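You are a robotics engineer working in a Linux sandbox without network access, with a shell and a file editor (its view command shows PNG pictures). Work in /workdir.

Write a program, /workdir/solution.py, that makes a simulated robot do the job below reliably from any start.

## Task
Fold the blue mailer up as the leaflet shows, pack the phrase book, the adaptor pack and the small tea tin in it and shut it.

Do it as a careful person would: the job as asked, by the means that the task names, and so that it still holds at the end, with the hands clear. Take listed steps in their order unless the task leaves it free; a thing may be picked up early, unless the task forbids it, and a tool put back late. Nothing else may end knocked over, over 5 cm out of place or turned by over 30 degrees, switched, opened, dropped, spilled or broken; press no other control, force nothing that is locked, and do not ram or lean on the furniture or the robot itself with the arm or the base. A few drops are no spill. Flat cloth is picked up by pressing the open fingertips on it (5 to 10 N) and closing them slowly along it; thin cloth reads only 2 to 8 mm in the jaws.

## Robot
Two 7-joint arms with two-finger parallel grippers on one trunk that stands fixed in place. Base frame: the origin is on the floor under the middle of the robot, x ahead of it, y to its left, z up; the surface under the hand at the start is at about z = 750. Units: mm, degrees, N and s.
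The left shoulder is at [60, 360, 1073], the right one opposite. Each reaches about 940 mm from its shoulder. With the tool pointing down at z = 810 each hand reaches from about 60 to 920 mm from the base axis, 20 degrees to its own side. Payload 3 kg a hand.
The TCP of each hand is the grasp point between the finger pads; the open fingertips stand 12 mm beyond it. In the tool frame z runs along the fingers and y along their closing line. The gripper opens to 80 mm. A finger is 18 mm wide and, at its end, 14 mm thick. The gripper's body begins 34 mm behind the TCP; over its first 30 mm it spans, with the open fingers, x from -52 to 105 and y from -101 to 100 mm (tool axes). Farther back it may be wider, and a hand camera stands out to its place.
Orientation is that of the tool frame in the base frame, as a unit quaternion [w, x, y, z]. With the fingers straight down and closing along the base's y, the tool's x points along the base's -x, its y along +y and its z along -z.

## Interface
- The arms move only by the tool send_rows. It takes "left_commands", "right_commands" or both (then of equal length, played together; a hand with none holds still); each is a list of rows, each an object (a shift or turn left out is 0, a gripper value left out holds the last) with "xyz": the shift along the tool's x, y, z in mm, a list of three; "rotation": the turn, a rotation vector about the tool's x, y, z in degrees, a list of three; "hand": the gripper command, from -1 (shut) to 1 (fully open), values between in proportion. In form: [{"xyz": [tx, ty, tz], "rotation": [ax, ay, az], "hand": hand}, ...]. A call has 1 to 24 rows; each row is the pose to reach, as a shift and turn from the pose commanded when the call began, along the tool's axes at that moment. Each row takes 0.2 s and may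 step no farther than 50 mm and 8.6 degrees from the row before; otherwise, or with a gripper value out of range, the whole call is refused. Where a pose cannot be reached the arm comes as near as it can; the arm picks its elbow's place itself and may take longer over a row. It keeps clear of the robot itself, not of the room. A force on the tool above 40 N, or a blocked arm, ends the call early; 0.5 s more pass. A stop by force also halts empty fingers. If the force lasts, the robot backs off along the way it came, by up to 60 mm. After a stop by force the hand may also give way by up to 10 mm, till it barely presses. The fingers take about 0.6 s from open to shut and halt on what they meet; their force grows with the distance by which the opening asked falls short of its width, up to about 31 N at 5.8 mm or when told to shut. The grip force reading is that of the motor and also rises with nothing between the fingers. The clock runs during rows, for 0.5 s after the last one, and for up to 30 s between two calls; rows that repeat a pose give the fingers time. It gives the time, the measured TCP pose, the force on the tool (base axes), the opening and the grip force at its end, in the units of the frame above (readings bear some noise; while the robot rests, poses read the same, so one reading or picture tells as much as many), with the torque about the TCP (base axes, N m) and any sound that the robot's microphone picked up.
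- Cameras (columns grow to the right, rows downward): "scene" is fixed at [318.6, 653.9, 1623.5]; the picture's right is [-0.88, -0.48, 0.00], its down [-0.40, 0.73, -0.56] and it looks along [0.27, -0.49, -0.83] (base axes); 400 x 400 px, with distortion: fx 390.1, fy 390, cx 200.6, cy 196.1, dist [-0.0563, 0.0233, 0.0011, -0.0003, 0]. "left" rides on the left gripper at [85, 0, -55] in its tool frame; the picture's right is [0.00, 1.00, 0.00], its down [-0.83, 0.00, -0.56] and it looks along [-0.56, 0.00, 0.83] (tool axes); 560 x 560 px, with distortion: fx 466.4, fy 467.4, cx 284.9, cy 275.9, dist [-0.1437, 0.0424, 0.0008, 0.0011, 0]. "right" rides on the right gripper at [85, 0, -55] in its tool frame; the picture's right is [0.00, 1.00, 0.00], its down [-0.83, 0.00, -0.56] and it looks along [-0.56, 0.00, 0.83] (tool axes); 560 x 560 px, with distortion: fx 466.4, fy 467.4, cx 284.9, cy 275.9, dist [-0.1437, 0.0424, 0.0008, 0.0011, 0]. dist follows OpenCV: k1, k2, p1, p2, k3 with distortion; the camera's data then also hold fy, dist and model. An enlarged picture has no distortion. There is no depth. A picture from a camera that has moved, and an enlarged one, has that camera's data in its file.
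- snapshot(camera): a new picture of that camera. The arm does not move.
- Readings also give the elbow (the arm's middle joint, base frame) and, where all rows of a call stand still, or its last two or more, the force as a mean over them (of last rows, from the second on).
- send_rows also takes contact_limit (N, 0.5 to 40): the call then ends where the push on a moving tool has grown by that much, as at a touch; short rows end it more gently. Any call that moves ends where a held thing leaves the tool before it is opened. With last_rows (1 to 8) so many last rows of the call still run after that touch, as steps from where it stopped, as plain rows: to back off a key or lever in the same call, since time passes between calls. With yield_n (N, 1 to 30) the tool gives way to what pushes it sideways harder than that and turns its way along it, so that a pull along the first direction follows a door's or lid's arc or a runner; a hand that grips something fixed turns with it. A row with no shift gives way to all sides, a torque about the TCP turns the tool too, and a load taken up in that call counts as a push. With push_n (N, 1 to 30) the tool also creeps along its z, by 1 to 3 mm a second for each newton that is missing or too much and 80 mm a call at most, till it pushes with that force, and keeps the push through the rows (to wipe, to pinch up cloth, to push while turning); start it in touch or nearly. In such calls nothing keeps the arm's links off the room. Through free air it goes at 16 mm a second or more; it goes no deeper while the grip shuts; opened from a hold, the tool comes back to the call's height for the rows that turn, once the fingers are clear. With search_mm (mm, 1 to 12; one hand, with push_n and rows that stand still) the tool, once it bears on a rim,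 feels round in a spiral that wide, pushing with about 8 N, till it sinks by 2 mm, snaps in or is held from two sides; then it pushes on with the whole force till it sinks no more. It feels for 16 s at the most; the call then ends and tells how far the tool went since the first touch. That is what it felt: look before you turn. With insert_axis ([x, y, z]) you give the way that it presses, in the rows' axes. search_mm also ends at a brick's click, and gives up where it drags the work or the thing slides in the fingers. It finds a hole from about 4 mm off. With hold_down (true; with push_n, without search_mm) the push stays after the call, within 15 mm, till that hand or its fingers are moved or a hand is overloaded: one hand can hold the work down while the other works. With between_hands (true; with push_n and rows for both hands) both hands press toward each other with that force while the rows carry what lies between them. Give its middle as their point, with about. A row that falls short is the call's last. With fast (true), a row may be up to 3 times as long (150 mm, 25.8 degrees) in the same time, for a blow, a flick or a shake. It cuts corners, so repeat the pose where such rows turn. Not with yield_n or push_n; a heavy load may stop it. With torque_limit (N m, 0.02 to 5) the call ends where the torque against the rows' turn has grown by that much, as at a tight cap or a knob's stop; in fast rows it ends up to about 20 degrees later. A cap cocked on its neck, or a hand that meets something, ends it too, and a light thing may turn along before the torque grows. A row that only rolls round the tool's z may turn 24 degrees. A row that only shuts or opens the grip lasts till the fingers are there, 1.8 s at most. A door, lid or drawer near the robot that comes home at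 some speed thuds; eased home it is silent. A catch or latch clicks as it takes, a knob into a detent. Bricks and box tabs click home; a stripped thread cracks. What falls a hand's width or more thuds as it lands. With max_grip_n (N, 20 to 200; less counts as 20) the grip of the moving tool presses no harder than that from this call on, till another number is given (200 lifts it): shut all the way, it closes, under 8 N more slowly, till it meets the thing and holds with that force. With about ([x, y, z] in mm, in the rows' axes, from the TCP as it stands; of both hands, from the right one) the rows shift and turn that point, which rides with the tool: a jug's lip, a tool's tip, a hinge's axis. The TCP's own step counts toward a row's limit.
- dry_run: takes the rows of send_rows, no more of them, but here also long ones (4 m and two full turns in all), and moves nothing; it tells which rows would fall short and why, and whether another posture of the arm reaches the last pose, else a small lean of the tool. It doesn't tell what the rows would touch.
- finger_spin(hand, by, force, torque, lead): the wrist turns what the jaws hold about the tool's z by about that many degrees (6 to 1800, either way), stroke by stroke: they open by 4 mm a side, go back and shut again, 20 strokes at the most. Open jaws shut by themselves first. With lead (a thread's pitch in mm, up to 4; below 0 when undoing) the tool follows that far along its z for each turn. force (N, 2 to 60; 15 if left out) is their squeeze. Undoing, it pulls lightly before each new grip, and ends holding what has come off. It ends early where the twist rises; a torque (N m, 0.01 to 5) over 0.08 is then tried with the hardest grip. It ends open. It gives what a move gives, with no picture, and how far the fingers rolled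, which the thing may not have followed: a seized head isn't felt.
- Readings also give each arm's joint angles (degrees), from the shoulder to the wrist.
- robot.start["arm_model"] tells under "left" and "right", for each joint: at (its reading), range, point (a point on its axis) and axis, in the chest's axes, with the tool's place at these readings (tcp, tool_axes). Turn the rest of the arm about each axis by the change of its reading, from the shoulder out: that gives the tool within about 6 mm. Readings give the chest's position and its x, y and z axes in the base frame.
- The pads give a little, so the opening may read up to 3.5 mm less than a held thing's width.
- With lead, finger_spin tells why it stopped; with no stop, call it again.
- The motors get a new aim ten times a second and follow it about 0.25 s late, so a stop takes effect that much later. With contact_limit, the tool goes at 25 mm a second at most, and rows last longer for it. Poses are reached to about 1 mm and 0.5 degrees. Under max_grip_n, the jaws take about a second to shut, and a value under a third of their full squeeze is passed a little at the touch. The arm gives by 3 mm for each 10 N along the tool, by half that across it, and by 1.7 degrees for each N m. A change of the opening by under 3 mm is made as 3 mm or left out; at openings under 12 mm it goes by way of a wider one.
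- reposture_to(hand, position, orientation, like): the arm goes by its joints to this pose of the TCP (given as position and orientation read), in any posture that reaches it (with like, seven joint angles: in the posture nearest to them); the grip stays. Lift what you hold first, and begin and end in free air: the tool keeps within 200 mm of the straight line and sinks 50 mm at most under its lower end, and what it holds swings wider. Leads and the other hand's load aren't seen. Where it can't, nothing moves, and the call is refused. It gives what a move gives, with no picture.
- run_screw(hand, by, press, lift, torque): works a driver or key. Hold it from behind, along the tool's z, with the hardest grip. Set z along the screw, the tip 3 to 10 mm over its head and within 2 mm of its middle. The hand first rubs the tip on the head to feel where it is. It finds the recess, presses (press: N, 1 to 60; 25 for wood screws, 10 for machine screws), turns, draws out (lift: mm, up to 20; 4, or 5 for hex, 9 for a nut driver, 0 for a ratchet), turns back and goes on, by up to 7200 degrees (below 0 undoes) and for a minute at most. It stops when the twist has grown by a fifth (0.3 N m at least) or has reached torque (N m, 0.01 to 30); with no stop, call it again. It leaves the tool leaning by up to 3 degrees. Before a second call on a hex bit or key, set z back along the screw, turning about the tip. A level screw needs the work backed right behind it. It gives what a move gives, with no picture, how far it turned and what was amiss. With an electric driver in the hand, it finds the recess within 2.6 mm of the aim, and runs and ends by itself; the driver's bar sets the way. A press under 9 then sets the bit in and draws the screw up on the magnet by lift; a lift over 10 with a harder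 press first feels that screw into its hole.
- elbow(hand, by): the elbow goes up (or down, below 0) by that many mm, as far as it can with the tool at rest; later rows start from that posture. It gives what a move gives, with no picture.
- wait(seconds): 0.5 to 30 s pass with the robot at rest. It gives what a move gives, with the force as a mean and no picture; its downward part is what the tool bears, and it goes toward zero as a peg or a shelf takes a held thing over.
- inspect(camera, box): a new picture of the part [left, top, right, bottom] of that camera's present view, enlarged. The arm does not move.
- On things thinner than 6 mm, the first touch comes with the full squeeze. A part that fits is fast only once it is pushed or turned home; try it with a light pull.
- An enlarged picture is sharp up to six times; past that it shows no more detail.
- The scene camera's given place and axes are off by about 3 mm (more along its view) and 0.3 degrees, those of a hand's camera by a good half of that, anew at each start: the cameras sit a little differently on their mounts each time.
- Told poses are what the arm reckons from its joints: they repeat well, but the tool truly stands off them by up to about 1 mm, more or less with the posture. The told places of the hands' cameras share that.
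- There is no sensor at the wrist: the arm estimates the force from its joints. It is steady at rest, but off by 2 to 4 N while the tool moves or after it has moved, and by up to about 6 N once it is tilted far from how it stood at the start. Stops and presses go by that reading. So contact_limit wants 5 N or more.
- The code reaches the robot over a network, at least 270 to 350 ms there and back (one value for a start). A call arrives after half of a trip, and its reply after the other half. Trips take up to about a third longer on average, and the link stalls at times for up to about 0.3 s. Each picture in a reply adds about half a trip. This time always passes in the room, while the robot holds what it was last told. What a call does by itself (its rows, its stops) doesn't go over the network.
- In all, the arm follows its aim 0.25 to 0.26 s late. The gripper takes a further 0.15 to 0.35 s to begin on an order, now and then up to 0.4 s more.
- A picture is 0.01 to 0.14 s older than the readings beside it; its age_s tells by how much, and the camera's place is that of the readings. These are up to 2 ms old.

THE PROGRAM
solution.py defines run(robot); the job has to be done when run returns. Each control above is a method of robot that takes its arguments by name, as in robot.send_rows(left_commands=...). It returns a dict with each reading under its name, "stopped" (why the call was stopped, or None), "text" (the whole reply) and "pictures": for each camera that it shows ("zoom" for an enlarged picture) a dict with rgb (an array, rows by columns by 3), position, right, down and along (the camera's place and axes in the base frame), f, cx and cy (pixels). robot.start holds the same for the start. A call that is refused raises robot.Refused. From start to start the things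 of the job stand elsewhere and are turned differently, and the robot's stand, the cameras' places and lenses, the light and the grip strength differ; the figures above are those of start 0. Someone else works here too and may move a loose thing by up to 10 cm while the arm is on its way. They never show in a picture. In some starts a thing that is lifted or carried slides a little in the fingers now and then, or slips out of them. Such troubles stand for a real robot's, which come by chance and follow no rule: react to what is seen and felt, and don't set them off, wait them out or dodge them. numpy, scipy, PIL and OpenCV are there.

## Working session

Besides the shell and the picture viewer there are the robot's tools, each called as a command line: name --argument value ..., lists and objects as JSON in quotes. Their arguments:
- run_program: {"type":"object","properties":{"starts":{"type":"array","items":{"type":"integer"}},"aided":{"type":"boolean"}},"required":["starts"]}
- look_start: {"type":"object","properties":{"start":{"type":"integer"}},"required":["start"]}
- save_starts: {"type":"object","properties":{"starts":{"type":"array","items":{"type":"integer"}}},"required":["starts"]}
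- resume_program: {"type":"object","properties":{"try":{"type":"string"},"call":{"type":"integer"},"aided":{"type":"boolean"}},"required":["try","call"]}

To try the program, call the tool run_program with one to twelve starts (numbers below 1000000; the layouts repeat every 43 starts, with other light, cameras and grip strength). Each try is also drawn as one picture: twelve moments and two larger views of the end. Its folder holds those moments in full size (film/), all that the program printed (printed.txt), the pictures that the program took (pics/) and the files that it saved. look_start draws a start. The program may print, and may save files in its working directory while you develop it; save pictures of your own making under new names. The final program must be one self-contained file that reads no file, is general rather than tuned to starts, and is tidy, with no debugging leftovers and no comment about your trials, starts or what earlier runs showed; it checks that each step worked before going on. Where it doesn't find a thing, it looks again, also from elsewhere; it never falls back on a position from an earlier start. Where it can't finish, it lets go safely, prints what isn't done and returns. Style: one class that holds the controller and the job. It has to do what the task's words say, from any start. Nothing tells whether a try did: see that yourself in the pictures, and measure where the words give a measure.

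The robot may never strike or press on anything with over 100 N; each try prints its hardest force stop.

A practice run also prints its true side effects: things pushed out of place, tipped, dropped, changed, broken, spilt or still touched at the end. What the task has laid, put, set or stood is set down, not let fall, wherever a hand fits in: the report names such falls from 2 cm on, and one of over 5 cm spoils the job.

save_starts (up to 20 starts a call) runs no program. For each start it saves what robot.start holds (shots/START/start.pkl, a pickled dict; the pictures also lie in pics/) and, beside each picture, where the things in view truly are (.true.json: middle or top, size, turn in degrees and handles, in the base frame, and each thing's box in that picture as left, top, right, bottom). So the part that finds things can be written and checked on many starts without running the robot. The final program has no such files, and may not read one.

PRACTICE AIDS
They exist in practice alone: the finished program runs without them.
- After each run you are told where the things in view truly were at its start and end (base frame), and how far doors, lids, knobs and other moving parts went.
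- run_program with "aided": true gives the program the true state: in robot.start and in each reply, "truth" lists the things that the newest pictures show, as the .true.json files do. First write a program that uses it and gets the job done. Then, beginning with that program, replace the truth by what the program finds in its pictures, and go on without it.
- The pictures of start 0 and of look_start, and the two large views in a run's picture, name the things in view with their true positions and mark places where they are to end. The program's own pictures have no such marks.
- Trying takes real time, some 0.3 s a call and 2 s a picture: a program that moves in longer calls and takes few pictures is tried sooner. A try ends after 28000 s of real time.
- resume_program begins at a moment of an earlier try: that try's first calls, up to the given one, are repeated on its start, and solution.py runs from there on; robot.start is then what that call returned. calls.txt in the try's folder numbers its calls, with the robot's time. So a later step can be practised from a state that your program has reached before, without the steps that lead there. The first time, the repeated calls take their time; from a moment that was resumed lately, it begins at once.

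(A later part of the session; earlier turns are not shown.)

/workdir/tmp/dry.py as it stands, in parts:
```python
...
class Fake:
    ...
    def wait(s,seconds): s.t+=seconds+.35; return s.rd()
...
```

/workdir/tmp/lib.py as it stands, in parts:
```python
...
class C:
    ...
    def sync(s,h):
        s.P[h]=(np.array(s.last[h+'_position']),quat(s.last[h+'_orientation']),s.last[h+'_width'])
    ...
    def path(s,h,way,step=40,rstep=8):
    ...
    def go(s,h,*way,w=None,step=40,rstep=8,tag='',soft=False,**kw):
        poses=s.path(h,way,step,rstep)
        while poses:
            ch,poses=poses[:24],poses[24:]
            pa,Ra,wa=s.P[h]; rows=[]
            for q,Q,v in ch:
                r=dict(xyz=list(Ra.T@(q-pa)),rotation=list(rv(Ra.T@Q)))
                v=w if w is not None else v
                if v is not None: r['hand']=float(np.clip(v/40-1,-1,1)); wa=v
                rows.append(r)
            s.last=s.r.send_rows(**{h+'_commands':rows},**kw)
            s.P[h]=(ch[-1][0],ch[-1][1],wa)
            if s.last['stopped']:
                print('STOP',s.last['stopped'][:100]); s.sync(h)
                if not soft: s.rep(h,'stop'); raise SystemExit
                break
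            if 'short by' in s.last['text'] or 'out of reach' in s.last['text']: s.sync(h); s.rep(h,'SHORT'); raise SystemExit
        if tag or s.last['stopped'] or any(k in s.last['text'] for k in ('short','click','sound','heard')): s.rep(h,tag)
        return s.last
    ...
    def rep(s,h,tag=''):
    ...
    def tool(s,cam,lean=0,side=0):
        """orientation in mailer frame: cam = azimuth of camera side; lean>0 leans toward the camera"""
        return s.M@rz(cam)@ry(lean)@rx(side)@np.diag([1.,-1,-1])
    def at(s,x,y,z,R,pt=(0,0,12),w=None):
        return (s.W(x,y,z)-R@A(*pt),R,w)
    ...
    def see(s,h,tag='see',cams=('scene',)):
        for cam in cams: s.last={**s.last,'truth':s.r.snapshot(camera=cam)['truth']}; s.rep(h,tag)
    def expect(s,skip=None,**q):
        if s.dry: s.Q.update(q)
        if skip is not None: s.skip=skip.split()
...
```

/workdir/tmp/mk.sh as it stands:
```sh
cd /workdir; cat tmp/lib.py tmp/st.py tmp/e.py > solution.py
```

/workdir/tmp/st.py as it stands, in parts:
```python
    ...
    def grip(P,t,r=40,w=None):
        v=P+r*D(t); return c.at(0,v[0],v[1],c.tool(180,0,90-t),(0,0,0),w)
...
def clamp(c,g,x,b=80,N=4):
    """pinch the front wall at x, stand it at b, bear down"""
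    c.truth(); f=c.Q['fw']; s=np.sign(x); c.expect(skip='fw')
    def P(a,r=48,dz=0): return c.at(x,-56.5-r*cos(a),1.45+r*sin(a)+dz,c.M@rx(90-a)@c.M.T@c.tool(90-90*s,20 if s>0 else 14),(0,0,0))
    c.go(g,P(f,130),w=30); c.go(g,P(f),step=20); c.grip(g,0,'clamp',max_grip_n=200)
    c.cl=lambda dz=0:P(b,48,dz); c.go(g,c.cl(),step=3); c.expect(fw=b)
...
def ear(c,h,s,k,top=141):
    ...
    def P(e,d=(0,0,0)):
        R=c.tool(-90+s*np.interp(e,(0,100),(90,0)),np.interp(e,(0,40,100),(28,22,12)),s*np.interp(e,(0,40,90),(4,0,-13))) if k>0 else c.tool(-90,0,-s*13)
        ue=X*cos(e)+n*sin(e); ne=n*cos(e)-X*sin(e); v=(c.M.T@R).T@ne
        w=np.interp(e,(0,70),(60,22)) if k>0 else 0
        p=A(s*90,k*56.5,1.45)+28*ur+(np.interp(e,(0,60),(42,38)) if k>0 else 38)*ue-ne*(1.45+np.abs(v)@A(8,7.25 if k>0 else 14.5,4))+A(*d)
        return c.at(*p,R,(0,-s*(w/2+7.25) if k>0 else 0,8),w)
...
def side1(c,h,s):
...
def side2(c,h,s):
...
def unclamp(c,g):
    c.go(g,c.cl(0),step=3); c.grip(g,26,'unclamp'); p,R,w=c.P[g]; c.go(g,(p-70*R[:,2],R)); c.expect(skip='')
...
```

```bash
cd /workdir; cat tmp/geo.py; cat tmp/dry.py; cat tmp/kin.py; cat tmp/vis.py; cat tmp/sh.py
```

```text
import numpy as np, cv2
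from scipy.spatial.transform import Rotation as Rot
T=2.9
def mir(P): return [(-x,y) for x,y in P][::-1]
def sym(P): return P+mir(P)
PAN={'floor':(None,None,None,sym([(93,-56.5),(93,56.5)])),
 'fw':('floor',(0,-56.5),(-1,0),sym([(90,-113.5),(90,-56.5)])),
 'bw':('floor',(0,56.5),(1,0),sym([(90,56.5),(90,115.5)])),
 'l':('bw',(0,115.5),(1,0),sym([(83,115.5),(83,225)])),
 'tf':('l',(0,225),(1,0),sym([(77.5,225),(77.5,258),(75,268),(68,275),(58,278)]))}
for s,n in ((1,'r'),(-1,'l')):
    m=lambda P:[(s*x,y) for x,y in P]
    ax=(0,-s)
    ear=[(90,59),(138.5,59),(142.5,63),(142.5,97),(118,110),(90,110)]
    PAN[n+'fe']=('fw',(s*90,0),ax,m([(x,-y) for x,y in ear]))
    PAN[n+'be']=('bw',(s*90,0),ax,m(ear))
    PAN[n+'ow']=('floor',(s*93,0),ax,m([(93,-56.5),(152,-56.5),(152,56.5),(93,56.5)]))
    PAN[n+'wt']=(n+'ow',(s*152,0),ax,m([(152,-55),(159,-55),(159,55),(152,55)]))
    PAN[n+'iw']=(n+'wt',(s*159,0),ax,m([(159,-53.5),(215,-50.5),(215,50.5),(159,53.5)]))
    PAN[n+'lw']=('l',(s*82,0),ax,m([(82,119),(100,125),(110,134),(131.5,164),(131.5,201),(82,219)]))
def frames(q):
    F={'floor':(np.eye(3),np.zeros(3))}
    for n,(par,hp,ax,_) in PAN.items():
        if par is None: continue
        r=Rot.from_rotvec(np.radians(q.get(n,0))*np.array([*ax,0.])).as_matrix(); h=np.array([*hp,T/2])
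        R,t=F[par]; F[n]=(R@r,R@(h-r@h)+t)
    return F
def polys(q):
    F=frames(q)
    return {n:np.c_[np.array(PAN[n][3],float),np.full(len(PAN[n][3]),T/2)]@F[n][0].T+F[n][1] for n in PAN}
SAMP={}
for n,v in PAN.items():
    P=np.array(v[3],np.float32); g=np.stack(np.meshgrid(np.arange(P[:,0].min(),P[:,0].max(),4),np.arange(P[:,1].min(),P[:,1].max(),4)),-1).reshape(-1,2)
    g=g[[cv2.pointPolygonTest(P,(float(x),float(y)),False)>0 for x,y in g]]
    e=np.concatenate([np.linspace(a,b,int(np.linalg.norm(a-b)/1.5)+2) for a,b in zip(P,np.roll(P,1,0))])
    g=np.r_[g,e]; SAMP[n]=np.c_[g,np.full(len(g),T/2)]
def boxes(w):
    B={'body':((-19,-101,-110),(19,101,-34)),'block':((-52,-17,-80),(-19,17,-45)),'cam':((70,-17,-80),(108,17,-48)),'wrist':((-42,-42,-260),(42,42,-110))}
    for s,n in ((1,'+'),(-1,'-')):
        for nm,t,z0,z1 in (('tip',14.5,-6,12),('mid',20,-14,-6),('up',25,-34,-14)):
            a,b=sorted((s*w/2,s*(w/2+t))); B[nm+n]=((-9,a,z0),(9,b,z1))
    return {k:(np.array(a,float),np.array(b,float)) for k,(a,b) in B.items()}
def sd(P,a,b):
    d=np.maximum(a-P,P-b); return np.linalg.norm(np.maximum(d,0),axis=1)+np.minimum(d.max(1),0)
def corners(a,b): return np.array([[(a,b)[i>>k&1][k] for k in range(3)] for i in range(8)])
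def surf(a,b,n=7):
    g=np.stack(np.meshgrid(*[np.linspace(a[k],b[k],max(2,int((b[k]-a[k])/n))) for k in range(3)]),-1).reshape(-1,3)
    return g[((g==a)|(g==b)).any(1)]
def clear(q,hands,lim=12):
    """hands: list of (p,R,w) in the mailer frame; returns {(hand,part,other):distance} under lim"""
    F=frames(q); out={}
    for i,(p,R,w) in enumerate(hands):
        B=boxes(w)
        for n in PAN:
            P=(SAMP[n]@F[n][0].T+F[n][1]-p)@R
            for k,(a,b) in B.items():
                d=sd(P,a,b).min()-T/2
                if d<lim: out[i,k,n]=d
        for k,(a,b) in B.items():
            d=(corners(a,b)@R.T+p)[:,2].min()
            if d<lim: out[i,k,'table']=d
        if i==0 and len(hands)>1:
            p2,R2,w2=hands[1]
            for k2,(a2,b2) in boxes(w2).items():
                P=(surf(a2,b2)@R2.T+p2-p)@R
                for k,(a,b) in B.items():
                    d=sd(P,a,b).min()
                    if d<lim: out[i,k,'o.'+k2]=d
    return out
def worst(states,lim=10):
    W={}
    for j,(q,hands) in enumerate(states):
        for k,d in clear(q,hands,lim).items():
            if k not in W or d<W[k][0]: W[k]=(d,j)
    return ' '.join(f'{k[0]}{k[1]}/{k[2]}:{d:.0f}@{j}' for k,(d,j) in sorted(W.items()))
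def draw(q,hands,az=-60,el=25,S=400,sc=.9,c=(0,20,80)):
    a,e=np.radians([az,el]); v=np.array([np.cos(a)*np.cos(e),np.sin(a)*np.cos(e),np.sin(e)]); r=np.cross([0,0,1],v); r/=np.linalg.norm(r); u=np.cross(v,r)
    faces=[(P,(200,120,60) if n[-1] not in 'e' else (90,170,200)) for n,P in polys(q).items()]
    for i,(p,R,w) in enumerate(hands):
        for k,(a_,b_) in boxes(w).items():
            C=corners(a_,b_)@R.T+p
            for f in ((0,1,3,2),(4,5,7,6),(0,1,5,4),(2,3,7,6),(0,2,6,4),(1,3,7,5)): faces.append((C[list(f)],((120,200,120),(130,130,230))[i]))
    im=np.full((S,S,3),255,np.uint8); zb=np.full((S,S),-1e9); Y,X=np.mgrid[:S,:S]
    for P,col in faces:
        P=P-np.array(c); uv=np.c_[P@r*sc+S/2,S/2-P@u*sc]; d=P@v
        n=np.cross(P[1]-P[0],P[2]-P[0]); n/=np.linalg.norm(n)+1e-9
        m=np.zeros((S,S),np.uint8); pts=[np.round(uv*8).astype(np.int32)]; cv2.fillPoly(m,pts,1,shift=3); cv2.polylines(m,pts,True,2,1,shift=3)
        k=np.linalg.lstsq(np.c_[uv,np.ones(len(uv))],d,rcond=None)[0]; z=np.clip(k[0]*X+k[1]*Y+k[2],d.min(),d.max())+(m==2)*.7
        ok=(m>0)&(z>zb); zb[ok]=z[ok]; im[ok]=np.array(col)*(.6+.4*abs(n@np.array([.3,-.4,.86]))); im[ok&(m==2)]=0
    return im
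"""offline check of tmp/e.py: clearances (hand-hand, table, panels as set in c.Q by c.expect) and reach"""
import sys,pickle,io,contextlib; sys.path.insert(0,'/workdir/tmp')
import numpy as np, geo, kin
from scipy.spatial.transform import Rotation as Rot
kw={a.split('=')[0]:eval(a.split('=',1)[1]) for a in sys.argv[1:]}
X,Y,YAW=kw.get('at',(440,190,0))
G={}; exec(open('/workdir/solution.py').read(),G)
st=pickle.load(open('/workdir/shots/18/start.pkl','rb'))
def seg(a,b,c,d):
    t=np.linspace(0,1,12)[:,None]; return np.linalg.norm((a+(b-a)*t)[:,None]-(c+(d-c)*t)[None],axis=2).min()
class Fake:
    Refused=Exception
    def __init__(s):
        s.arm={h:kin.Arm(st,h) for h in ('left','right')}; s.q={h:s.arm[h].q0.copy() for h in s.arm}
        s.P={h:[np.array(st[h+'_position']),G['quat'](st[h+'_orientation']),80.] for h in s.arm}; s.start=s.rd(); s.W={}; s.c=None; s.t=0; s.ims=[]
    def rd(s):
        L={'stopped':None,'text':'','pictures':{},'truth':[] if hasattr(s,'start') else [dict(name='blue mailer',centre=[X,Y,751],yaw=YAW,tilt=0)]}
        for h,(p,R,w) in s.P.items():
            x,y,z,q=Rot.from_matrix(R).as_quat(); L.update({h+'_position':list(p),h+'_orientation':[q,x,y,z],h+'_width':w,h+'_wrist_force':[0,0,0],h+'_grasp_force':0})
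        return L
    def note(s,k,v,j):
        if k not in s.W or v<s.W[k][0]: s.W[k]=(v,j)
    def send_rows(s,left_commands=None,right_commands=None,**k):
        rows={h:r for h,r in (('left',left_commands),('right',right_commands)) if r}; P0={h:list(s.P[h]) for h in rows}; c=s.c
        n=len(next(iter(rows.values()))); s.t+=.85+.2*n
        for j in range(n):
            for h,r in rows.items():
                p,R,w=P0[h]; r=r[j]; s.P[h]=[p+R@np.array(r.get('xyz',(0,0,0.))),R@G['vr'](r.get('rotation',(0,0,0.))),(r['hand']+1)*40 if 'hand' in r else s.P[h][2]]
                s.q[h],e=s.arm[h].ik(*s.P[h][:2],s.q[h],it=25); lim=s.arm[h].lim; m=np.degrees(np.minimum(s.q[h]-lim[:,0],lim[:,1]-s.q[h]))
                if e>2: s.note(h[0]+'REACH',-e,j)
                if m.min()<4: s.note(h[0]+'J%d'%(m.argmin()+1),m.min(),j)
            J={h:s.arm[h].fk(s.q[h])[2] for h in s.arm}
            ch={h:[J[h][3],J[h][5],s.P[h][0]-s.P[h][1][:,2]*110] for h in s.arm}
            d=min(seg(*ch['left'][a:a+2],*ch['right'][b:b+2]) for a in (0,1) for b in (0,1))
            if d<125: s.note('arms',d,j)
            H=[(c.M.T@(p-c.o),c.M.T@R,w) for p,R,w in s.P.values()]
            for k_,d in geo.clear(c.Q,H,16).items():
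                if k_[2][:2]!='o.' and d>kw.get('lim',6): continue
                if k_[1][:3]=='tip' and k_[2][:2]!='o.' and not kw.get('tips'): continue
                if k_[2] in c.skip or ('lr'[k_[0]] not in [h[0] for h in rows] and k_[2][:2]!='o.' and not kw.get('both',1)): continue
                s.note('lr'[k_[0]]+'.'+k_[1]+'/'+k_[2],d,j)
        s.H=H
        return s.rd()
    def wait(s,seconds): s.t+=seconds+.35; return s.rd()
    def snapshot(s,camera): return s.rd()
F=Fake(); C=G['C']; init=C.__init__
def ini(s,r): init(s,r); F.c=s; s.dry=True
def rep(s,h,tag=''):
    if F.W: sys.stderr.write(tag+': '+' '.join(f'{k}:{v:.0f}@{j}' for k,(v,j) in sorted(F.W.items()))+'\n')
    F.W={}
    if tag in kw.get('draw',()): F.ims.append(geo.draw(s.Q,F.H,**kw.get('view',{})))
C.__init__=ini; C.rep=rep
with contextlib.redirect_stdout(io.StringIO()): G['run'](F)
rep(F.c,'','end'); print('time %.0f'%F.t)
if F.ims: geo.cv2.imwrite('/workdir/tmp/o.png',np.hstack(F.ims))
import numpy as np, pickle
from scipy.spatial.transform import Rotation as Rot
def rot(ax,a):
    K=np.array([[0,-ax[2],ax[1]],[ax[2],0,-ax[0]],[-ax[1],ax[0],0]]); return np.eye(3)+np.sin(a)*K+(1-np.cos(a))*K@K
class Arm:
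    def __init__(s,start,h):
        m=start['arm_model'][h]; s.q0=np.radians(m['at']); s.lim=np.radians(m['range'])
        C=np.array(start['chest axes']).T; o=np.array(start['chest position'])
        s.pt=np.array(m['point'])@C.T+o; s.ax=np.array(m['axis'])@C.T; s.ax/=np.linalg.norm(s.ax,axis=1)[:,None]
        s.tcp=C@np.array(m['tcp'])+o; s.R=C@np.array(m['tool_axes']).T
    def fk(s,q):
        R=np.eye(3); t=np.zeros(3); P=[];Z=[]
        for i in range(7):
            p=R@s.pt[i]+t; z=R@s.ax[i]; P.append(p); Z.append(z)
            r=rot(z,q[i]-s.q0[i]); R=r@R; t=r@(t-p)+p
        return R@s.tcp+t,R@s.R,np.array(P),np.array(Z)
    def ik(s,p,R,q,it=60,rest=None):
        q=q.copy()
        for _ in range(it):
            t,Q,P,Z=s.fk(q); e=np.r_[(p-t)/300,Rot.from_matrix(R@Q.T).as_rotvec()]
            J=np.r_[np.cross(Z,t-P).T/300,Z.T]; Ji=J.T@np.linalg.inv(J@J.T+1e-3*np.eye(6))
            mid=s.lim.mean(1); half=(s.lim[:,1]-s.lim[:,0])/2; u=(q-mid)/half
            d=Ji@e+(np.eye(7)-Ji@J)@(-.1*u**7)
            d*=min(1,.3/max(abs(d).max(),1e-9)); q=np.clip(q+d,s.lim[:,0],s.lim[:,1])
            if np.linalg.norm(e)<1e-3: break
        return q,np.linalg.norm(e)*300
import numpy as np, cv2, pickle, json
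from PIL import Image
def project(pic,P):
    P=np.asarray(P,float); d=P-np.asarray(pic['position'])
    z=d@np.asarray(pic['along']); x=d@np.asarray(pic['right'])/z; y=d@np.asarray(pic['down'])/z
    k=pic.get('dist')
    if k is not None:
        r2=x*x+y*y; f=1+k[0]*r2+k[1]*r2*r2+k[4]*r2**3
        x,y=x*f+2*k[2]*x*y+k[3]*(r2+2*x*x), y*f+k[2]*(r2+2*y*y)+2*k[3]*x*y
    return np.stack([pic['f']*x+pic['cx'],pic.get('fy',pic['f'])*y+pic['cy']],-1)
def ortho(pic,c,yaw,xr,yr,s,z=753):
    a=np.radians(yaw); ex=np.array([np.cos(a),np.sin(a),0]); ey=np.array([-np.sin(a),np.cos(a),0])
    X,Y=np.meshgrid(np.arange(xr[0],xr[1],1/s),np.arange(yr[1],yr[0],-1/s))
    P=np.array([c[0],c[1],z])+X[...,None]*ex+Y[...,None]*ey
    uv=project(pic,P).astype(np.float32)
    return cv2.remap(pic['rgb'],uv[...,0],uv[...,1],cv2.INTER_CUBIC), (uv[...,0]>=0)&(uv[...,1]>=0)&(uv[...,0]<pic['rgb'].shape[1]-1)&(uv[...,1]<pic['rgb'].shape[0]-1)
import sys,glob,pickle; sys.path.insert(0,'/workdir/tmp')
from geo import *
run=glob.glob(f'/workdir/runs/{int(sys.argv[1]):03d}_*')[0]; L=pickle.load(open(run+'/log.pkl','rb'))
args=[a for a in sys.argv[2:] if '=' not in a]; kw={a.split('=')[0]:eval(a.split('=',1)[1]) for a in sys.argv[2:] if '=' in a}
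ims=[]
for j,(tag,q,H) in enumerate(L):
    if not args: print(j,tag,worst([(q,H)],kw.get('lim',4)).replace('@0',''))
    elif tag in args or str(j) in args:
        print(j,tag,worst([(q,H)],6).replace('@0','')); im=draw(q,H,**kw); cv2.putText(im,tag,(5,15),0,.5,0); ims.append(im)
if ims: cv2.imwrite('/workdir/tmp/o.png',np.hstack(ims))
```

```bash
cd /workdir; ls runs/059_start18; cat runs/059_start18/printed.txt; tail -8 runs/059_start18/calls.txt | cut -c1-200; cat runs/056_start18/printed.txt; cat runs/055_start18/printed.txt
```

```text
calls.txt
film
film.png
log.pkl
pics
printed.txt
solution.py
see l e 0,0,0 r 0,0,0 F 2,1,3 w0.0 g24 | 0,0,1 -87 0 fw=88 l=-16
clamp l e -0,-1,0 r -0,0,-0 F 1,1,1 w2.9 g32 | 1,-1,2 -87 0 bw=90 fw=88 l=-16
bear l e -0,-0,4 r -0,0,-0 F 0,-2,15 w2.9 g32 | 1,-1,2 -87 0 bw=90 fw=89 l=-16
see r e 0,-0,0 r 0,0,0 F 1,2,0 w29.8 g0 oF 0,-2,15 | 1,-1,2 -87 0 bw=90 fw=89 l=-16
near r e 0,-1,0 r -0,0,0 F 2,2,-1 w59.8 g0 oF 1,-2,16 | 0,0,2 -87 0 bw=90 fw=89
by r e 0,-1,0 r -0,0,0 F 2,2,0 w59.8 g0 oF 2,-1,15 | 0,0,2 -87 0 bw=90 fw=89
rbe r e 0,-1,1 r 0,0,0 F 1,1,-1 w21.8 g1 oF 1,-2,15 | -1,0,2 -87 0 bw=90 fw=89 l=-16 rbe=139
 r e 0,-1,1 r 0,0,0 F 1,1,-1 w21.8 g0 oF 1,-1,14 | -1,1,2 -87 0 bw=90 fw=89 l=-16 rbe=139
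rel r e 0,-1,-0 r -0,0,-0 F -0,2,-1 w21.8 g0 oF 0,-1,12 | -1,0,2 -87 0 bw=90 fw=89 l=-16 rbe=82
SHORT r e 0,0,0 r 0,0,0 F 0,1,-0 w10.7 g0 oF 0,-1,13 right hand out of reach, approached as far as the arm can: row 2 (row 2: the arm would meet the other arm; short by 12.0 mm and 5.0 degrees) | 1,-0,2 -87 0 bw=90 fw=89 rbe=82
144 316.0 s snapshot
145 317.9 s send_rows
146 319.3 s send_rows
147 325.3 s send_rows
148 326.6 s send_rows
149 333.5 s wait
150 336.5 s send_rows
151 338.2 s send_rows
see l e 0,0,0 r 0,0,0 F 0,-1,3 w24.3 g0 oF 1,2,8 | 0,0,3 -88 1 bw=90 lbe=90 lfe=90 liw=104 low=90 lwt=76 l=-22
z62 l e 0,-0,1 r -0,-0,-0 F -0,-1,6 w0.0 g23 oF 2,1,10 heard: click, click | 0,0,2 -88 0 bw=90 fw=88 lbe=90 lfe=90 liw=98 low=90 lwt=81
z60 l e -0,-0,2 r -0,-0,-0 F -0,-1,8 w0.0 g23 oF 2,1,11 | 0,0,1 -88 0 bw=90 fw=88 lbe=90 lfe=90 liw=98 low=90 lwt=81
z58 l e 0,-0,4 r -0,-0,-0 F 0,-2,12 w0.0 g23 oF 1,1,10 | 0,0,1 -88 0 bw=90 fw=88 lbe=90 lfe=90 liw=98 low=90 lwt=81
z56 l e 0,-0,6 r -0,-0,-0 F -1,-4,17 w0.0 g23 oF 1,1,10 | 0,0,1 -88 0 bw=90 fw=88 lbe=90 lfe=90 liw=98 low=90 lwt=81
z54 l e 0,-0,7 r -0,-0,-0 F -1,-6,22 w0.0 g24 oF 1,1,10 | 0,0,1 -88 0 bw=90 fw=88 lbe=90 lfe=90 liw=93 low=90 lwt=86
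time_s: 287.7
left_position: [468.7, 282.7, 823.3]
left_orientation: [0.0, -0.016, 1.0, -0.003]
left_wrist_force: [-5.7, 0.8, 21.6]
left_moment: [0.06, -0.1, 0.21]
left_width: 0.0
left_grasp_force: 23.9
left_joint angles: [1.7, 9.6, 8.1, 152.9, -3.3, 17.5, 14.7]
left_elbow: [193.1, 344.1, 1370.9]
right_position: [532.2, 66.6, 780.4]
right_orientation: [-0.154, 0.691, -0.69, -0.151]
right_wrist_force: [1.5, -0.8, 9.7]
right_moment: [0.03, 0.0, -0.07]
right_width: 2.7
right_grasp_force: 31.7
right_joint angles: [5.4, 46.1, 33.3, 116.5, -8.0, 10.4, -54.9]
right_elbow: [329.8, -289.0, 1243.0]
left
wait l e 0,-0,7 r -0,-0,-0 F -1,-5,21 w0.0 g23 oF 1,1,10 | 0,0,1 -88 0 bw=90 fw=88 lbe=90 lfe=90 liw=93 low=90 lwt=86
up l e -0,-0,1 r -0,-0,-0 F 2,-2,2 w0.0 g23 oF 3,0,10 | 1,-0,3 -88 1 bw=90 lbe=90 lfe=90 liw=93 low=90 lwt=86 l=-22
wait l e -0,-0,1 r -0,-0,-0 F 2,-2,2 w0.0 g23 oF 3,1,10 | 1,-1,3 -87 1 bw=90 lbe=90 lfe=90 liw=93 low=90 lwt=86 l=-22
see l e 0,0,0 r 0,0,0 F 0,1,-2 w0.0 g25 | 0,0,1 -1 0 bw=83 fw=85 lbe=-7 l=-14 rbe=-7 tf=-14
clamp r e 0,0,-0 r 0,-0,0 F -1,-1,-0 w2.9 g32 | -1,1,2 -1 0 bw=82 fw=85 lbe=-7 l=-14
turn r e 1,1,0 r 0,-0,0 F 2,2,0 w2.9 g32 oF 2,-1,2 | -1,0,2 -90 0 bw=78 fw=87 lbe=-7 l=-14
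bear r e -0,1,4 r 0,-0,0 F 4,0,9 w2.9 g32 oF 2,-1,2 | -2,0,1 -90 0 bw=78 fw=87 lbe=-7 l=-14
[210.1, 144.9, 1268.0] [265.9, -220.1, 1284.2]
see r e -1,1,4 r 0,0,-0 F 3,2,8 w2.9 g32 | -2,1,1 -90 0 bw=78 fw=87 l=-14
by l e 0,0,-1 r 0,0,0 F 1,1,3 w0.0 g25 oF 1,2,8 | 0,0,2 -90 0 bw=78 fw=87 l=-14
lfe l e -0,0,-0 r 0,0,0 F 2,1,3 w0.0 g25 oF 4,2,7 | 1,1,2 -90 0 bw=78 fw=87 lfe=142 l=-14
 l e -0,0,-0 r 0,0,0 F 2,1,4 w0.0 g25 oF 4,2,7 | 1,-0,1 -90 0 bw=78 fw=87 lfe=142 l=-14
rel l e -0,-0,-0 r -0,-0,0 F 1,-2,1 w0.0 g25 oF 3,2,8 | 0,0,2 -90 0 bw=78 fw=87 lfe=84 l=-14
near l e -0,-1,0 r 0,-0,0 F 1,3,1 w60.0 g0 oF 3,2,8 | -0,-1,2 -90 0 bw=78 fw=87 lfe=84 l=-14
by l e -0,-0,-0 r 0,0,0 F 2,3,-0 w60.0 g0 oF 3,2,7 | -0,-1,1 -90 0 bw=78 fw=87 lfe=84 l=-14
lbe l e -1,0,-0 r 0,0,0 F -1,-1,3 w22.4 g0 oF 1,2,7 | 0,0,2 -90 0 bw=76 fw=87 lfe=84 l=-14
 l e -0,0,-0 r 0,0,0 F 0,-1,3 w22.3 g1 oF 2,3,7 | 0,0,2 -90 0 bw=73 fw=87 lfe=84 l=-14
rel l e 1,-1,-1 r 0,0,0 F 2,-0,1 w22.3 g0 oF 3,2,7 | -0,-1,1 -90 0 bw=72 fw=87 lfe=84 l=-14
push l e -2,-1,1 r 0,0,0 F -5,-3,5 w0.0 g23 oF 2,2,7 | 0,0,2 -90 0 bw=72 fw=87 lfe=84 l=-14
p30 l e -1,-0,1 r 0,0,0 F -5,1,4 w0.0 g23 oF 6,0,9 | 1,-0,1 -90 0 bw=72 fw=87 lfe=84 low=7 l=-14
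p70 l e 1,-1,0 r 0,0,0 F -2,-1,1 w0.0 g24 oF 5,1,8 | 1,-0,2 -90 0 bw=72 fw=87 lfe=84 l=-14
 l e -0,-0,0 r 0,0,0 F -2,-1,1 w0.0 g23 oF 3,2,6 | 0,0,2 -90 0 bw=72 fw=87 lfe=84 l=-14
off l e 0,-1,-0 r 0,-0,0 F 3,-1,0 w0.0 g23 oF 3,1,8 | 0,0,2 -90 0 bw=72 fw=87 lfe=84 l=-14
unclamp r e 0,0,-1 r -0,0,-0 F 2,2,-2 w25.8 g0 oF 3,-1,0 | -2,0,1 -90 0 bw=72 fw=85 lfe=84 l=-14
near r e 0,0,-1 r -0,-0,0 F 2,2,-2 w49.8 g0 | 0,0,1 -90 0 bw=72 fw=85 lfe=84 l=-14
fork r e 1,1,-1 r -0,0,0 F 2,1,1 w19.7 g0 | 0,2,5 -89 3 bw=72 fw=85 lfe=84 l=-14
pinch r e 1,1,-1 r -0,0,0 F 2,1,1 w2.7 g32 oF 1,-2,1 | 0,0,2 -89 0 bw=75 fw=85 lfe=84 l=-22
up r e 0,-0,1 r -0,0,0 F 3,2,2 w2.7 g32 oF 1,-2,1 | -0,-2,2 -89 0 bw=90 fw=85 lfe=84 l=-22
bear r e 0,0,5 r 0,1,0 F 4,-0,11 w2.9 g32 | -0,-3,3 -89 1 bw=89 fw=85 lfe=84 l=-22
see l e 0,-1,-0 r 0,0,0 F 1,-2,1 w0.0 g23 oF 4,-0,11 | -0,-3,3 -89 1 bw=89 fw=85 lfe=84 lwt=24 l=-22
under l e 0,-1,-0 r 0,0,0 F -2,1,0 w0.0 g23 oF 3,1,10 | 0,0,3 -88 1 bw=89 fw=85 lfe=84 lwt=24 l=-22
o50 l e 0,-0,-0 r 0,0,0 F -0,0,1 w0.0 g23 oF 3,2,9 | 0,0,4 -88 2 bw=89 fw=85 lfe=84 liw=8 low=38 lwt=52 l=-22
o90 l e 0,-0,-0 r 0,0,0 F 1,-1,2 w44.9 g0 oF 3,1,9 | 0,0,4 -88 1 bw=89 fw=84 lfe=88 liw=8 low=81 lwt=51 l=-22
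p85 l e 0,-0,0 r 0,0,0 F 2,-1,5 w44.9 g0 oF 3,1,11 | 0,0,3 -88 1 bw=90 fw=84 lfe=88 liw=10 low=80 lwt=86 l=-22
over l e -0,0,2 r 0,-0,0 F 3,-0,9 w34.3 g1 oF 1,1,11 | 0,0,1 -88 0 bw=90 fw=85 lfe=99 liw=36 low=88 lwt=78 l=-22
down l e 0,0,1 r -0,0,0 F 0,-1,4 w25.5 g2 oF 2,0,11 | 0,0,2 -88 0 bw=90 fw=86 lfe=90 liw=58 low=90 lwt=98 l=-22
close l e 2,1,2 r 0,-1,0 F 5,-0,8 w19.6 g27 oF 0,0,12 | -1,1,2 -89 0 bw=90 fw=86 lfe=89 liw=77 low=89 lwt=88 l=-22
click l e -1,1,3 r 0,0,0 F -2,-2,12 w9.4 g32 oF 1,1,10 | -1,1,1 -89 0 bw=90 fw=86 lfe=90 liw=108 low=90 lwt=72 l=-22
open l e -1,0,3 r 0,0,0 F 0,-2,-0 w24.3 g0 oF 2,1,10 | 0,1,3 -88 1 bw=90 fw=86 lfe=90 liw=104 low=90 lwt=75 l=-22
up l e 0,-1,-1 r 0,0,0 F 0,-1,3 w24.3 g0 oF 1,2,8 | 0,0,3 -88 1 bw=90 fw=86 lfe=90 liw=104 low=90 lwt=76 l=-22
```

View /workdir/start0/pics/000_scene.png

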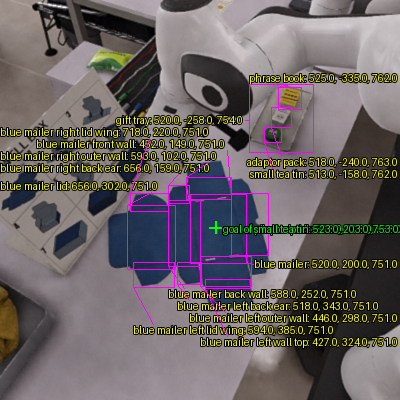

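```bash
cd /workdir; cat > tmp/e.py <<'E'
def run(robot):
    c=C(robot); c.only='fw bw l rfe rbe row rwt riw rlw'.split()
    pr=lambda:print([np.round(c.last[k]).tolist() for k in ('left_elbow','left_joint angles','right_elbow','right_joint angles')])
    pr(); c.last=c.r.elbow(hand='left',by=300); pr(); c.rep('left','el')
    c.last=c.r.elbow(hand='right',by=300); pr()
    c.see('right',cams=('right',))
    ear(c,'right',1,-1); pr(); side1(c,'right',1); pr(); side2(c,'right',1); pr()
    c.grip('left',26); p,R,w=c.P['left']; c.go('left',(p-70*R[:,2],R)); c.wait('left',3); c.see('right',cams=('right','scene'))
E
sh tmp/mk.sh
```

```text
(no output)
```

resume_program --try "059_start18" --call 150 --aided true

```text
start 18: the program ran to its end; ended at 341 s after 4 calls; force stops 0; side effects: gift box front is still touched; picture: runs/060_start18/film.png
truly, at the start (base frame, mm): blue mailer middle [481.0, 73.0, 751.0], turned 8.0 degrees; phrase book middle [441.0, -316.0, 762.0], turned 159.0 degrees; blue mailer inside top [480.0, 77.0, 753.0], turned 8.0 degrees; adaptor pack middle [480.0, -229.0, 763.0], turned 152.0 degrees; small tea tin middle [514.0, -154.0, 762.0], turned 156.0 degrees; gift tray middle [473.0, -245.0, 754.0], turned 156.0 degrees; blue mailer right back ear middle [583.0, 173.0, 751.0], turned to 0.0 degrees (shut 90.0, open 0.0); blue mailer back wall middle [469.0, 158.0, 751.0], turned to -0.0 degrees (shut 90.0, open 0.0); blue mailer right outer wall middle [602.0, 90.0, 751.0], turned to -0.0 degrees (shut 90.0, open 0.0); blue mailer right lid wing middle [559.0, 256.0, 751.0], turned to 0.0 degrees (shut 90.0, open 0.0); blue mailer right wall top middle [634.0, 95.0, 751.0], turned to 0.0 degrees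 (shut 90.0, open 0.0); blue mailer lid middle [457.0, 241.0, 751.0], turned to -0.0 degrees (shut 90.0, open 0.0); blue mailer right inner wall middle [666.0, 100.0, 751.0], turned to 0.0 degrees (shut 90.0, open 0.0); blue mailer right front ear middle [607.0, 6.0, 751.0], turned to -0.0 degrees (shut 90.0, open 0.0); blue mailer front wall middle [493.0, -12.0, 751.0], turned to 0.0 degrees (shut 90.0, open 0.0); leaflet middle [818.0, 230.0, 883.0], turned -90.0 degrees
truly, at the end (base frame, mm): blue mailer middle [472.0, 189.0, 752.0], turned -87.0 degrees; blue mailer inside top [476.0, 190.0, 753.0], turned -87.0 degrees; blue mailer left front ear middle [436.0, 278.0, 780.0], turned to 89.5 degrees (shut 90.0, open 0.0); blue mailer left wall top middle [467.0, 280.0, 810.0], turned to 86.3 degrees (shut 90.0, open 0.0); blue mailer left inner wall middle [468.0, 276.0, 782.0], turned to 93.0 degrees (shut 90.0, open 0.0); blue mailer left outer wall middle [467.0, 283.0, 781.0], turned to 89.5 degrees (shut 90.0, open 0.0); blue mailer front wall middle [415.0, 187.0, 780.0], turned to 88.9 degrees (shut 90.0, open 0.0); blue mailer left back ear middle [499.0, 281.0, 780.0], turned to 89.5 degrees (shut 90.0, open 0.0); blue mailer right front ear middle [420.0, 72.0, 779.0], turned to -0.7 degrees (shut 90.0, open 0.0); blue mailer right lid wing middle [549.0, 90.0, 864.0], turned to -1.2 degrees (shut 90.0, open 0.0); blue mailer right back ear middle [508.0, 98.0, 780.0], turned to 82.0 degrees (shut 90.0, open 0.0); blue mailer right outer wall middle [478.0, 67.0, 752.0], turned to 0.5 degrees (shut 90.0, open 0.0); blue mailer back wall middle [529.0, 192.0, 781.0], turned to 89.8 degrees (shut 90.0, open 0.0); blue mailer right wall top middle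 [480.0, 35.0, 752.0], turned to -0.0 degrees (shut 90.0, open 0.0); blue mailer right inner wall middle [481.0, 3.0, 753.0], turned to -0.0 degrees (shut 90.0, open 0.0); blue mailer left lid wing middle [539.0, 296.0, 864.0], turned to 0.0 degrees (shut 90.0, open 0.0)
truly, parts that move: blue mailer right back ear turns from 90 (shut) to 0 (open) degrees: 0 at the start, -1.9 to 139.4 on the way, 82 at the end; blue mailer back wall turns from 90 (shut) to 0 (open) degrees: -0 at the start, -0 to 89.8 on the way, 89.8 at the end; blue mailer right outer wall turns from 90 (shut) to 0 (open) degrees: -0 at the start, -0 to 1 on the way, 0.5 at the end; blue mailer right lid wing turns from 90 (shut) to 0 (open) degrees: 0 at the start, -1.2 to 0 on the way, -1.2 at the end; blue mailer right wall top turns from 90 (shut) to 0 (open) degrees: 0 at the start, 0 to 0 on the way, -0 at the end; blue mailer lid turns from 90 (shut) to 0 (open) degrees: -0 at the start, -22.1 to -0 on the way, -16.3 at the end; blue mailer right inner wall turns from 90 (shut) to 0 (open) degrees: 0 at the start, 0 to 0 on the way, -0 at the end; blue mailer right front ear turns from 90 (shut) to 0 (open) degrees: -0 at the start, -0.7 to -0 on the way, -0.7 at the end
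[[185.0, 298.0, 1368.0], [31.0, 11.0, -8.0, 157.0, 70.0, 14.0, -132.0], [190.0, -228.0, 1342.0], [44.0, 20.0, 2.0, 130.0, 10.0, 11.0, 6.0]]
[[185.0, 298.0, 1368.0], [31.0, 11.0, -8.0, 157.0, 70.0, 14.0, -132.0], [190.0, -228.0, 1342.0], [44.0, 20.0, 2.0, 130.0, 10.0, 11.0, 6.0]]
el l e 0,0,0 r 0,0,0 F 1,-1,13 w2.9 g32 | 0,0,2 -87 0 bw=90 fw=89 l=-16 rbe=82
[[185.0, 298.0, 1368.0], [31.0, 11.0, -8.0, 157.0, 70.0, 14.0, -132.0], [190.0, -228.0, 1342.0], [44.0, 20.0, 2.0, 130.0, 10.0, 11.0, 6.0]]
see r e 0,0,0 r -0,-0,0 F -0,2,-1 w21.8 g0 oF 0,-1,13 | 1,-0,2 -87 0 bw=90 fw=89 l=-16 rbe=82
SHORT r e 0,0,0 r 0,0,0 F 1,1,-1 w10.7 g0 oF 1,-1,14 right hand out of reach, approached as far as the arm can: row 2 (row 2: the arm would meet the other arm; short by 11.0 mm and 5.0 degrees) | 0,0,2 -87 0 bw=90 fw=89 rbe=82
```

```bash
cd /workdir; cat > tmp/q.py <<'E'
import sys,pickle; sys.path.insert(0,'/workdir/tmp')
import numpy as np, kin
np.set_printoptions(precision=0,suppress=True,linewidth=150)
st=pickle.load(open('/workdir/shots/18/start.pkl','rb'))
for h,q in (('left',[31,11,-8,157,70,14,-132]),('right',[44,20,2,130,10,11,6])):
    a=kin.Arm(st,h); p,R,P,Z=a.fk(np.radians(q)); print(h,p); print(P); print(np.round(Z*100)); print(np.round(R.T*100))
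E
python3 tmp/q.py; ls runs/060_start18/film
```

```text
left [408. 256. 796.]
[[  60.  360. 1073.]
 [  60.  360. 1073.]
 [ 112.  329. 1383.]
 [ 187.  297. 1367.]
 [ 338.  243. 1010.]
 [ 338.  243. 1010.]
 [ 404.  279.  893.]]
[[   0.    0. -100.]
 [  52.   86.    0.]
 [ -16.   10.  -98.]
 [  39.   92.    3.]
 [ -20.    6.   98.]
 [ -71.   68.  -19.]
 [  -3.   23.   97.]]
[[ -5.  97. -24.]
 [100.   6.   2.]
 [  3. -23. -97.]]
right [481.  66. 883.]
[[  60. -360. 1073.]
 [  60. -360. 1073.]
 [ 138. -285. 1370.]
 [ 191. -229. 1342.]
 [ 373.  -37. 1050.]
 [ 373.  -37. 1050.]
 [ 462.   39.  977.]]
[[  0.   0. 100.]
 [-69.  72.   0.]
 [ 25.  24.  94.]
 [-72.  70.   1.]
 [ 34.  37. -87.]
 [-60.  79.  10.]
 [ 20.  27. -94.]]
[[-83. -46. -30.]
 [-52.  85.  13.]
 [ 20.  27. -94.]]
00_300s.png
01_300s.png
02_316s.png
03_316s.png
04_316s.png
05_316s.png
06_333s.png
07_333s.png
08_333s.png
09_333s.png
10_341s.png
11_341s.png
```

View /workdir/runs/060_start18/film.png

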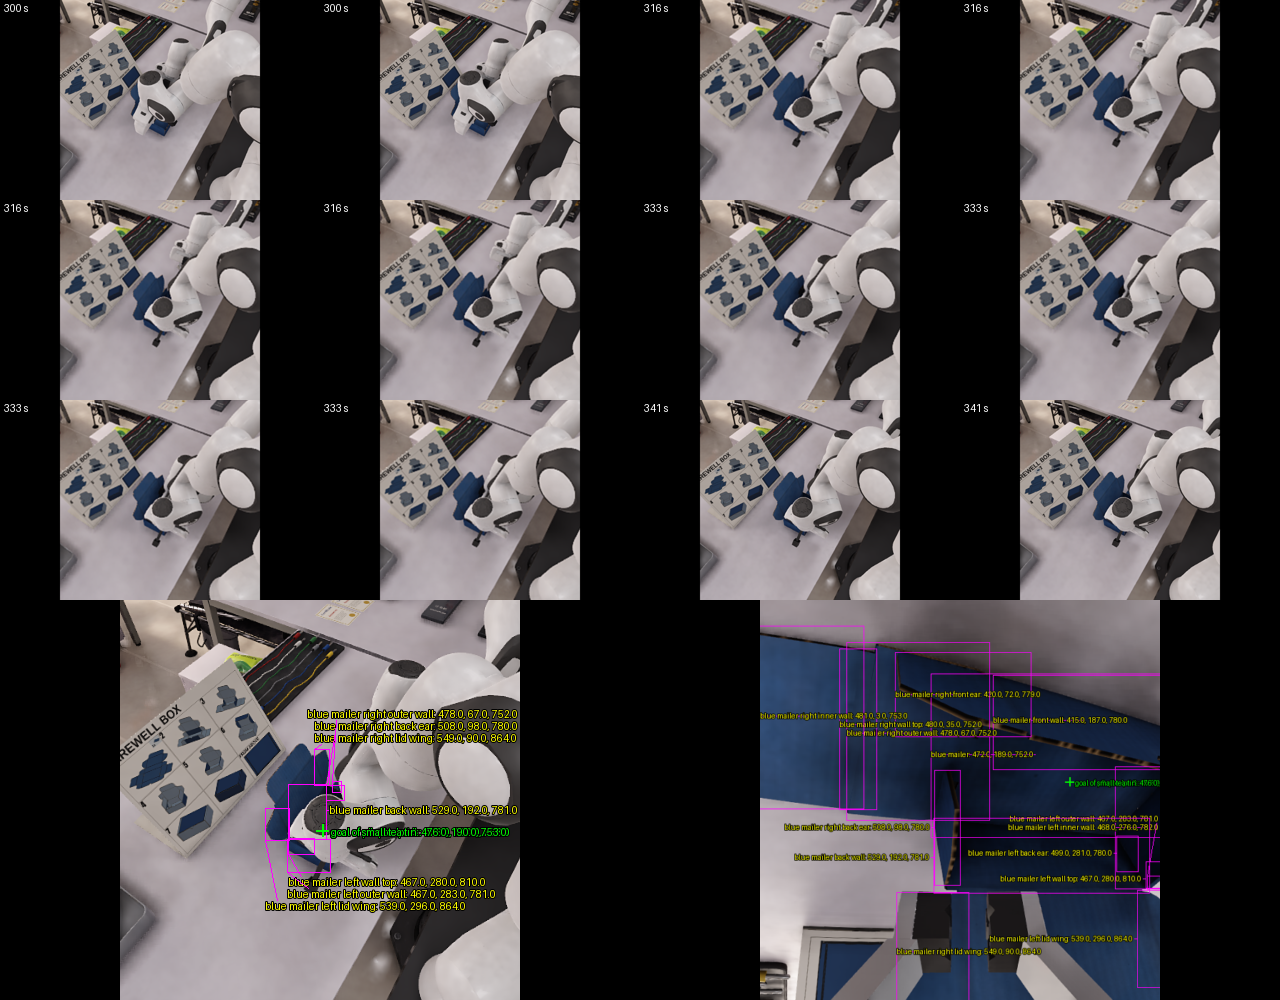

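```bash
cd /workdir; python3 - <<'E'
import re
s=open('tmp/st.py').read()
s=s.replace("c.tool(90-90*s,20 if s>0 else 14),(0,0,0))","c.tool(90-90*s,20 if s>0 else 28),(0,0,0))")
s=s.replace("c.go(g,P(f,130),w=30); c.go(g,P(f),step=20)","c.go(g,P(f,130),w=30); c.up(g); c.go(g,P(f),step=20)")
open('tmp/st.py','w').write(s)
s=open('tmp/lib.py').read()
s=s.replace("    def expect(","""    def post(s):
        if not s.dry: print(*[','.join('%.0f'%v for v in s.last[k]) for k in ('left_elbow','left_joint angles','right_elbow','right_joint angles')])
    def up(s,h):
        if not s.dry: s.last=s.r.elbow(hand=h,by=300); s.post()
    def expect(""")
s=s.replace("s.sync(h); s.rep(h,'SHORT'); raise SystemExit","s.sync(h); s.rep(h,'SHORT'); s.post(); raise SystemExit")
open('tmp/lib.py','w').write(s)
E
cat > tmp/e.py <<'E'
def run(robot):
    c=C(robot); c.expect(fw=88,bw=90,l=-16,tf=-14,lfe=90,lbe=90,low=90,lwt=90,liw=90); c.only='fw bw l rfe rbe row rwt riw rlw'.split()
    if c.dry: c.go('right',c.at(218,0,130,c.tool(0,25)),tag='x'); c.go('left',c.at(-60,-30,150,c.tool(-90)),tag='x')
    c.see('left',cams=('left',))
    clamp(c,'left',-64,88); c.go('left',c.cl(-4),step=2,tag='bear'); c.post(); c.see('right',cams=('right',))
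    ear(c,'right',1,1); ear(c,'right',1,-1); c.post(); side1(c,'right',1); side2(c,'right',1); c.post(); unclamp(c,'left'); c.wait('left',3); c.see('right',cams=('right','scene'))
E
sh tmp/mk.sh; python3 tmp/dry.py "at=(472,189,-87)"
```

```text
time 95clamp: l.up+/liw:4@0 l.up+/lwt:4@0 l.up-/liw:6@0 l.up-/lwt:5@0
bear: l.body/low:6@1 l.body/lwt:6@1 l.up+/liw:2@1 l.up+/lwt:2@1 l.up-/liw:5@1 l.up-/lwt:4@1
near: l.body/low:6@0 l.body/lwt:6@0 l.up+/liw:2@0 l.up+/lwt:2@0 l.up-/liw:5@0 l.up-/lwt:4@0
by: l.body/low:6@0 l.body/lwt:6@0 l.up+/liw:2@0 l.up+/lwt:2@0 l.up-/liw:5@0 l.up-/lwt:4@0
rbe: l.body/low:6@0 l.body/lwt:6@0 l.up+/liw:2@0 l.up+/lwt:2@0 l.up-/liw:5@0 l.up-/lwt:4@0 r.block/l:1@0 r.block/rlw:2@0 r.body/rfe:2@6
rel: l.body/low:6@0 l.body/lwt:6@0 l.up+/liw:2@0 l.up+/lwt:2@0 l.up-/liw:5@0 l.up-/lwt:4@0 r.block/l:6@0 r.block/rlw:5@0
by: l.body/low:6@0 l.body/lwt:6@0 l.up+/liw:2@0 l.up+/lwt:2@0 l.up-/liw:5@0 l.up-/lwt:4@0
rfe: l.body/low:6@0 l.body/lwt:6@0 l.up+/liw:2@0 l.up+/lwt:2@0 l.up-/liw:5@0 l.up-/lwt:4@0
rel: l.body/low:6@0 l.body/lwt:6@0 l.up+/liw:2@0 l.up+/lwt:2@0 l.up-/liw:5@0 l.up-/lwt:4@0
push: l.body/low:6@0 l.body/lwt:6@0 l.up+/liw:2@0 l.up+/lwt:2@0 l.up-/liw:5@0 l.up-/lwt:4@0
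p30: l.body/low:6@0 l.body/lwt:6@0 l.up+/liw:2@0 l.up+/lwt:2@0 l.up-/liw:5@0 l.up-/lwt:4@0
p70: l.body/low:6@0 l.body/lwt:6@0 l.up+/liw:2@0 l.up+/lwt:2@0 l.up-/liw:5@0 l.up-/lwt:4@0
off: l.body/low:6@0 l.body/lwt:6@0 l.up+/liw:2@0 l.up+/lwt:2@0 l.up-/liw:5@0 l.up-/lwt:4@0
under: l.body/low:6@0 l.body/lwt:6@0 l.up+/liw:2@0 l.up+/lwt:2@0 l.up-/liw:5@0 l.up-/lwt:4@0
o50: l.body/low:6@0 l.body/lwt:6@0 l.up+/liw:2@0 l.up+/lwt:2@0 l.up-/liw:5@0 l.up-/lwt:4@0
o90: l.body/low:6@0 l.body/lwt:6@0 l.up+/liw:2@0 l.up+/lwt:2@0 l.up-/liw:5@0 l.up-/lwt:4@0
p85: l.body/low:6@0 l.body/lwt:6@0 l.up+/liw:2@0 l.up+/lwt:2@0 l.up-/liw:5@0 l.up-/lwt:4@0
over: l.body/low:6@0 l.body/lwt:6@0 l.up+/liw:2@0 l.up+/lwt:2@0 l.up-/liw:5@0 l.up-/lwt:4@0
down: l.body/low:6@0 l.body/lwt:6@0 l.up+/liw:2@0 l.up+/lwt:2@0 l.up-/liw:5@0 l.up-/lwt:4@0 r.mid-/rbe:1@5 r.mid-/rfe:1@5 r.up-/rbe:4@5 r.up-/rfe:3@5
close: l.body/low:6@0 l.body/lwt:6@0 l.up+/liw:2@0 l.up+/lwt:2@0 l.up-/liw:5@0 l.up-/lwt:4@0 r.mid-/rbe:-0@0 r.mid-/rfe:-0@0 r.up-/rbe:2@0 r.up-/rfe:0@0
click: l.body/low:6@0 l.body/lwt:6@0 l.up+/liw:2@0 l.up+/lwt:2@0 l.up-/liw:5@0 l.up-/lwt:4@0 r.mid+/rbe:3@0 r.mid+/rfe:2@0 r.mid-/rbe:-1@0 r.mid-/rfe:-5@0 r.up+/rbe:4@0 r.up+/rfe:2@0 r.up-/rbe:2@0 r.up-/rfe:-2@0
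open: l.body/low:6@0 l.body/lwt:6@0 l.up+/liw:2@0 l.up+/lwt:2@0 l.up-/liw:5@0 l.up-/lwt:4@0
up: l.body/low:6@0 l.body/lwt:6@0 l.up+/liw:2@0 l.up+/lwt:2@0 l.up-/liw:5@0 l.up-/lwt:4@0
seat: l.body/low:6@0 l.body/lwt:6@0 l.up+/liw:2@0 l.up+/lwt:2@0 l.up-/liw:5@0 l.up-/lwt:4@0
done: l.body/low:6@0 l.body/lwt:6@0 l.up+/liw:2@0 l.up+/lwt:2@0 l.up-/liw:5@0 l.up-/lwt:4@0
unclamp: l.up+/liw:3@0 l.up+/lwt:3@0 l.up-/liw:5@0 l.up-/lwt:4@0
```

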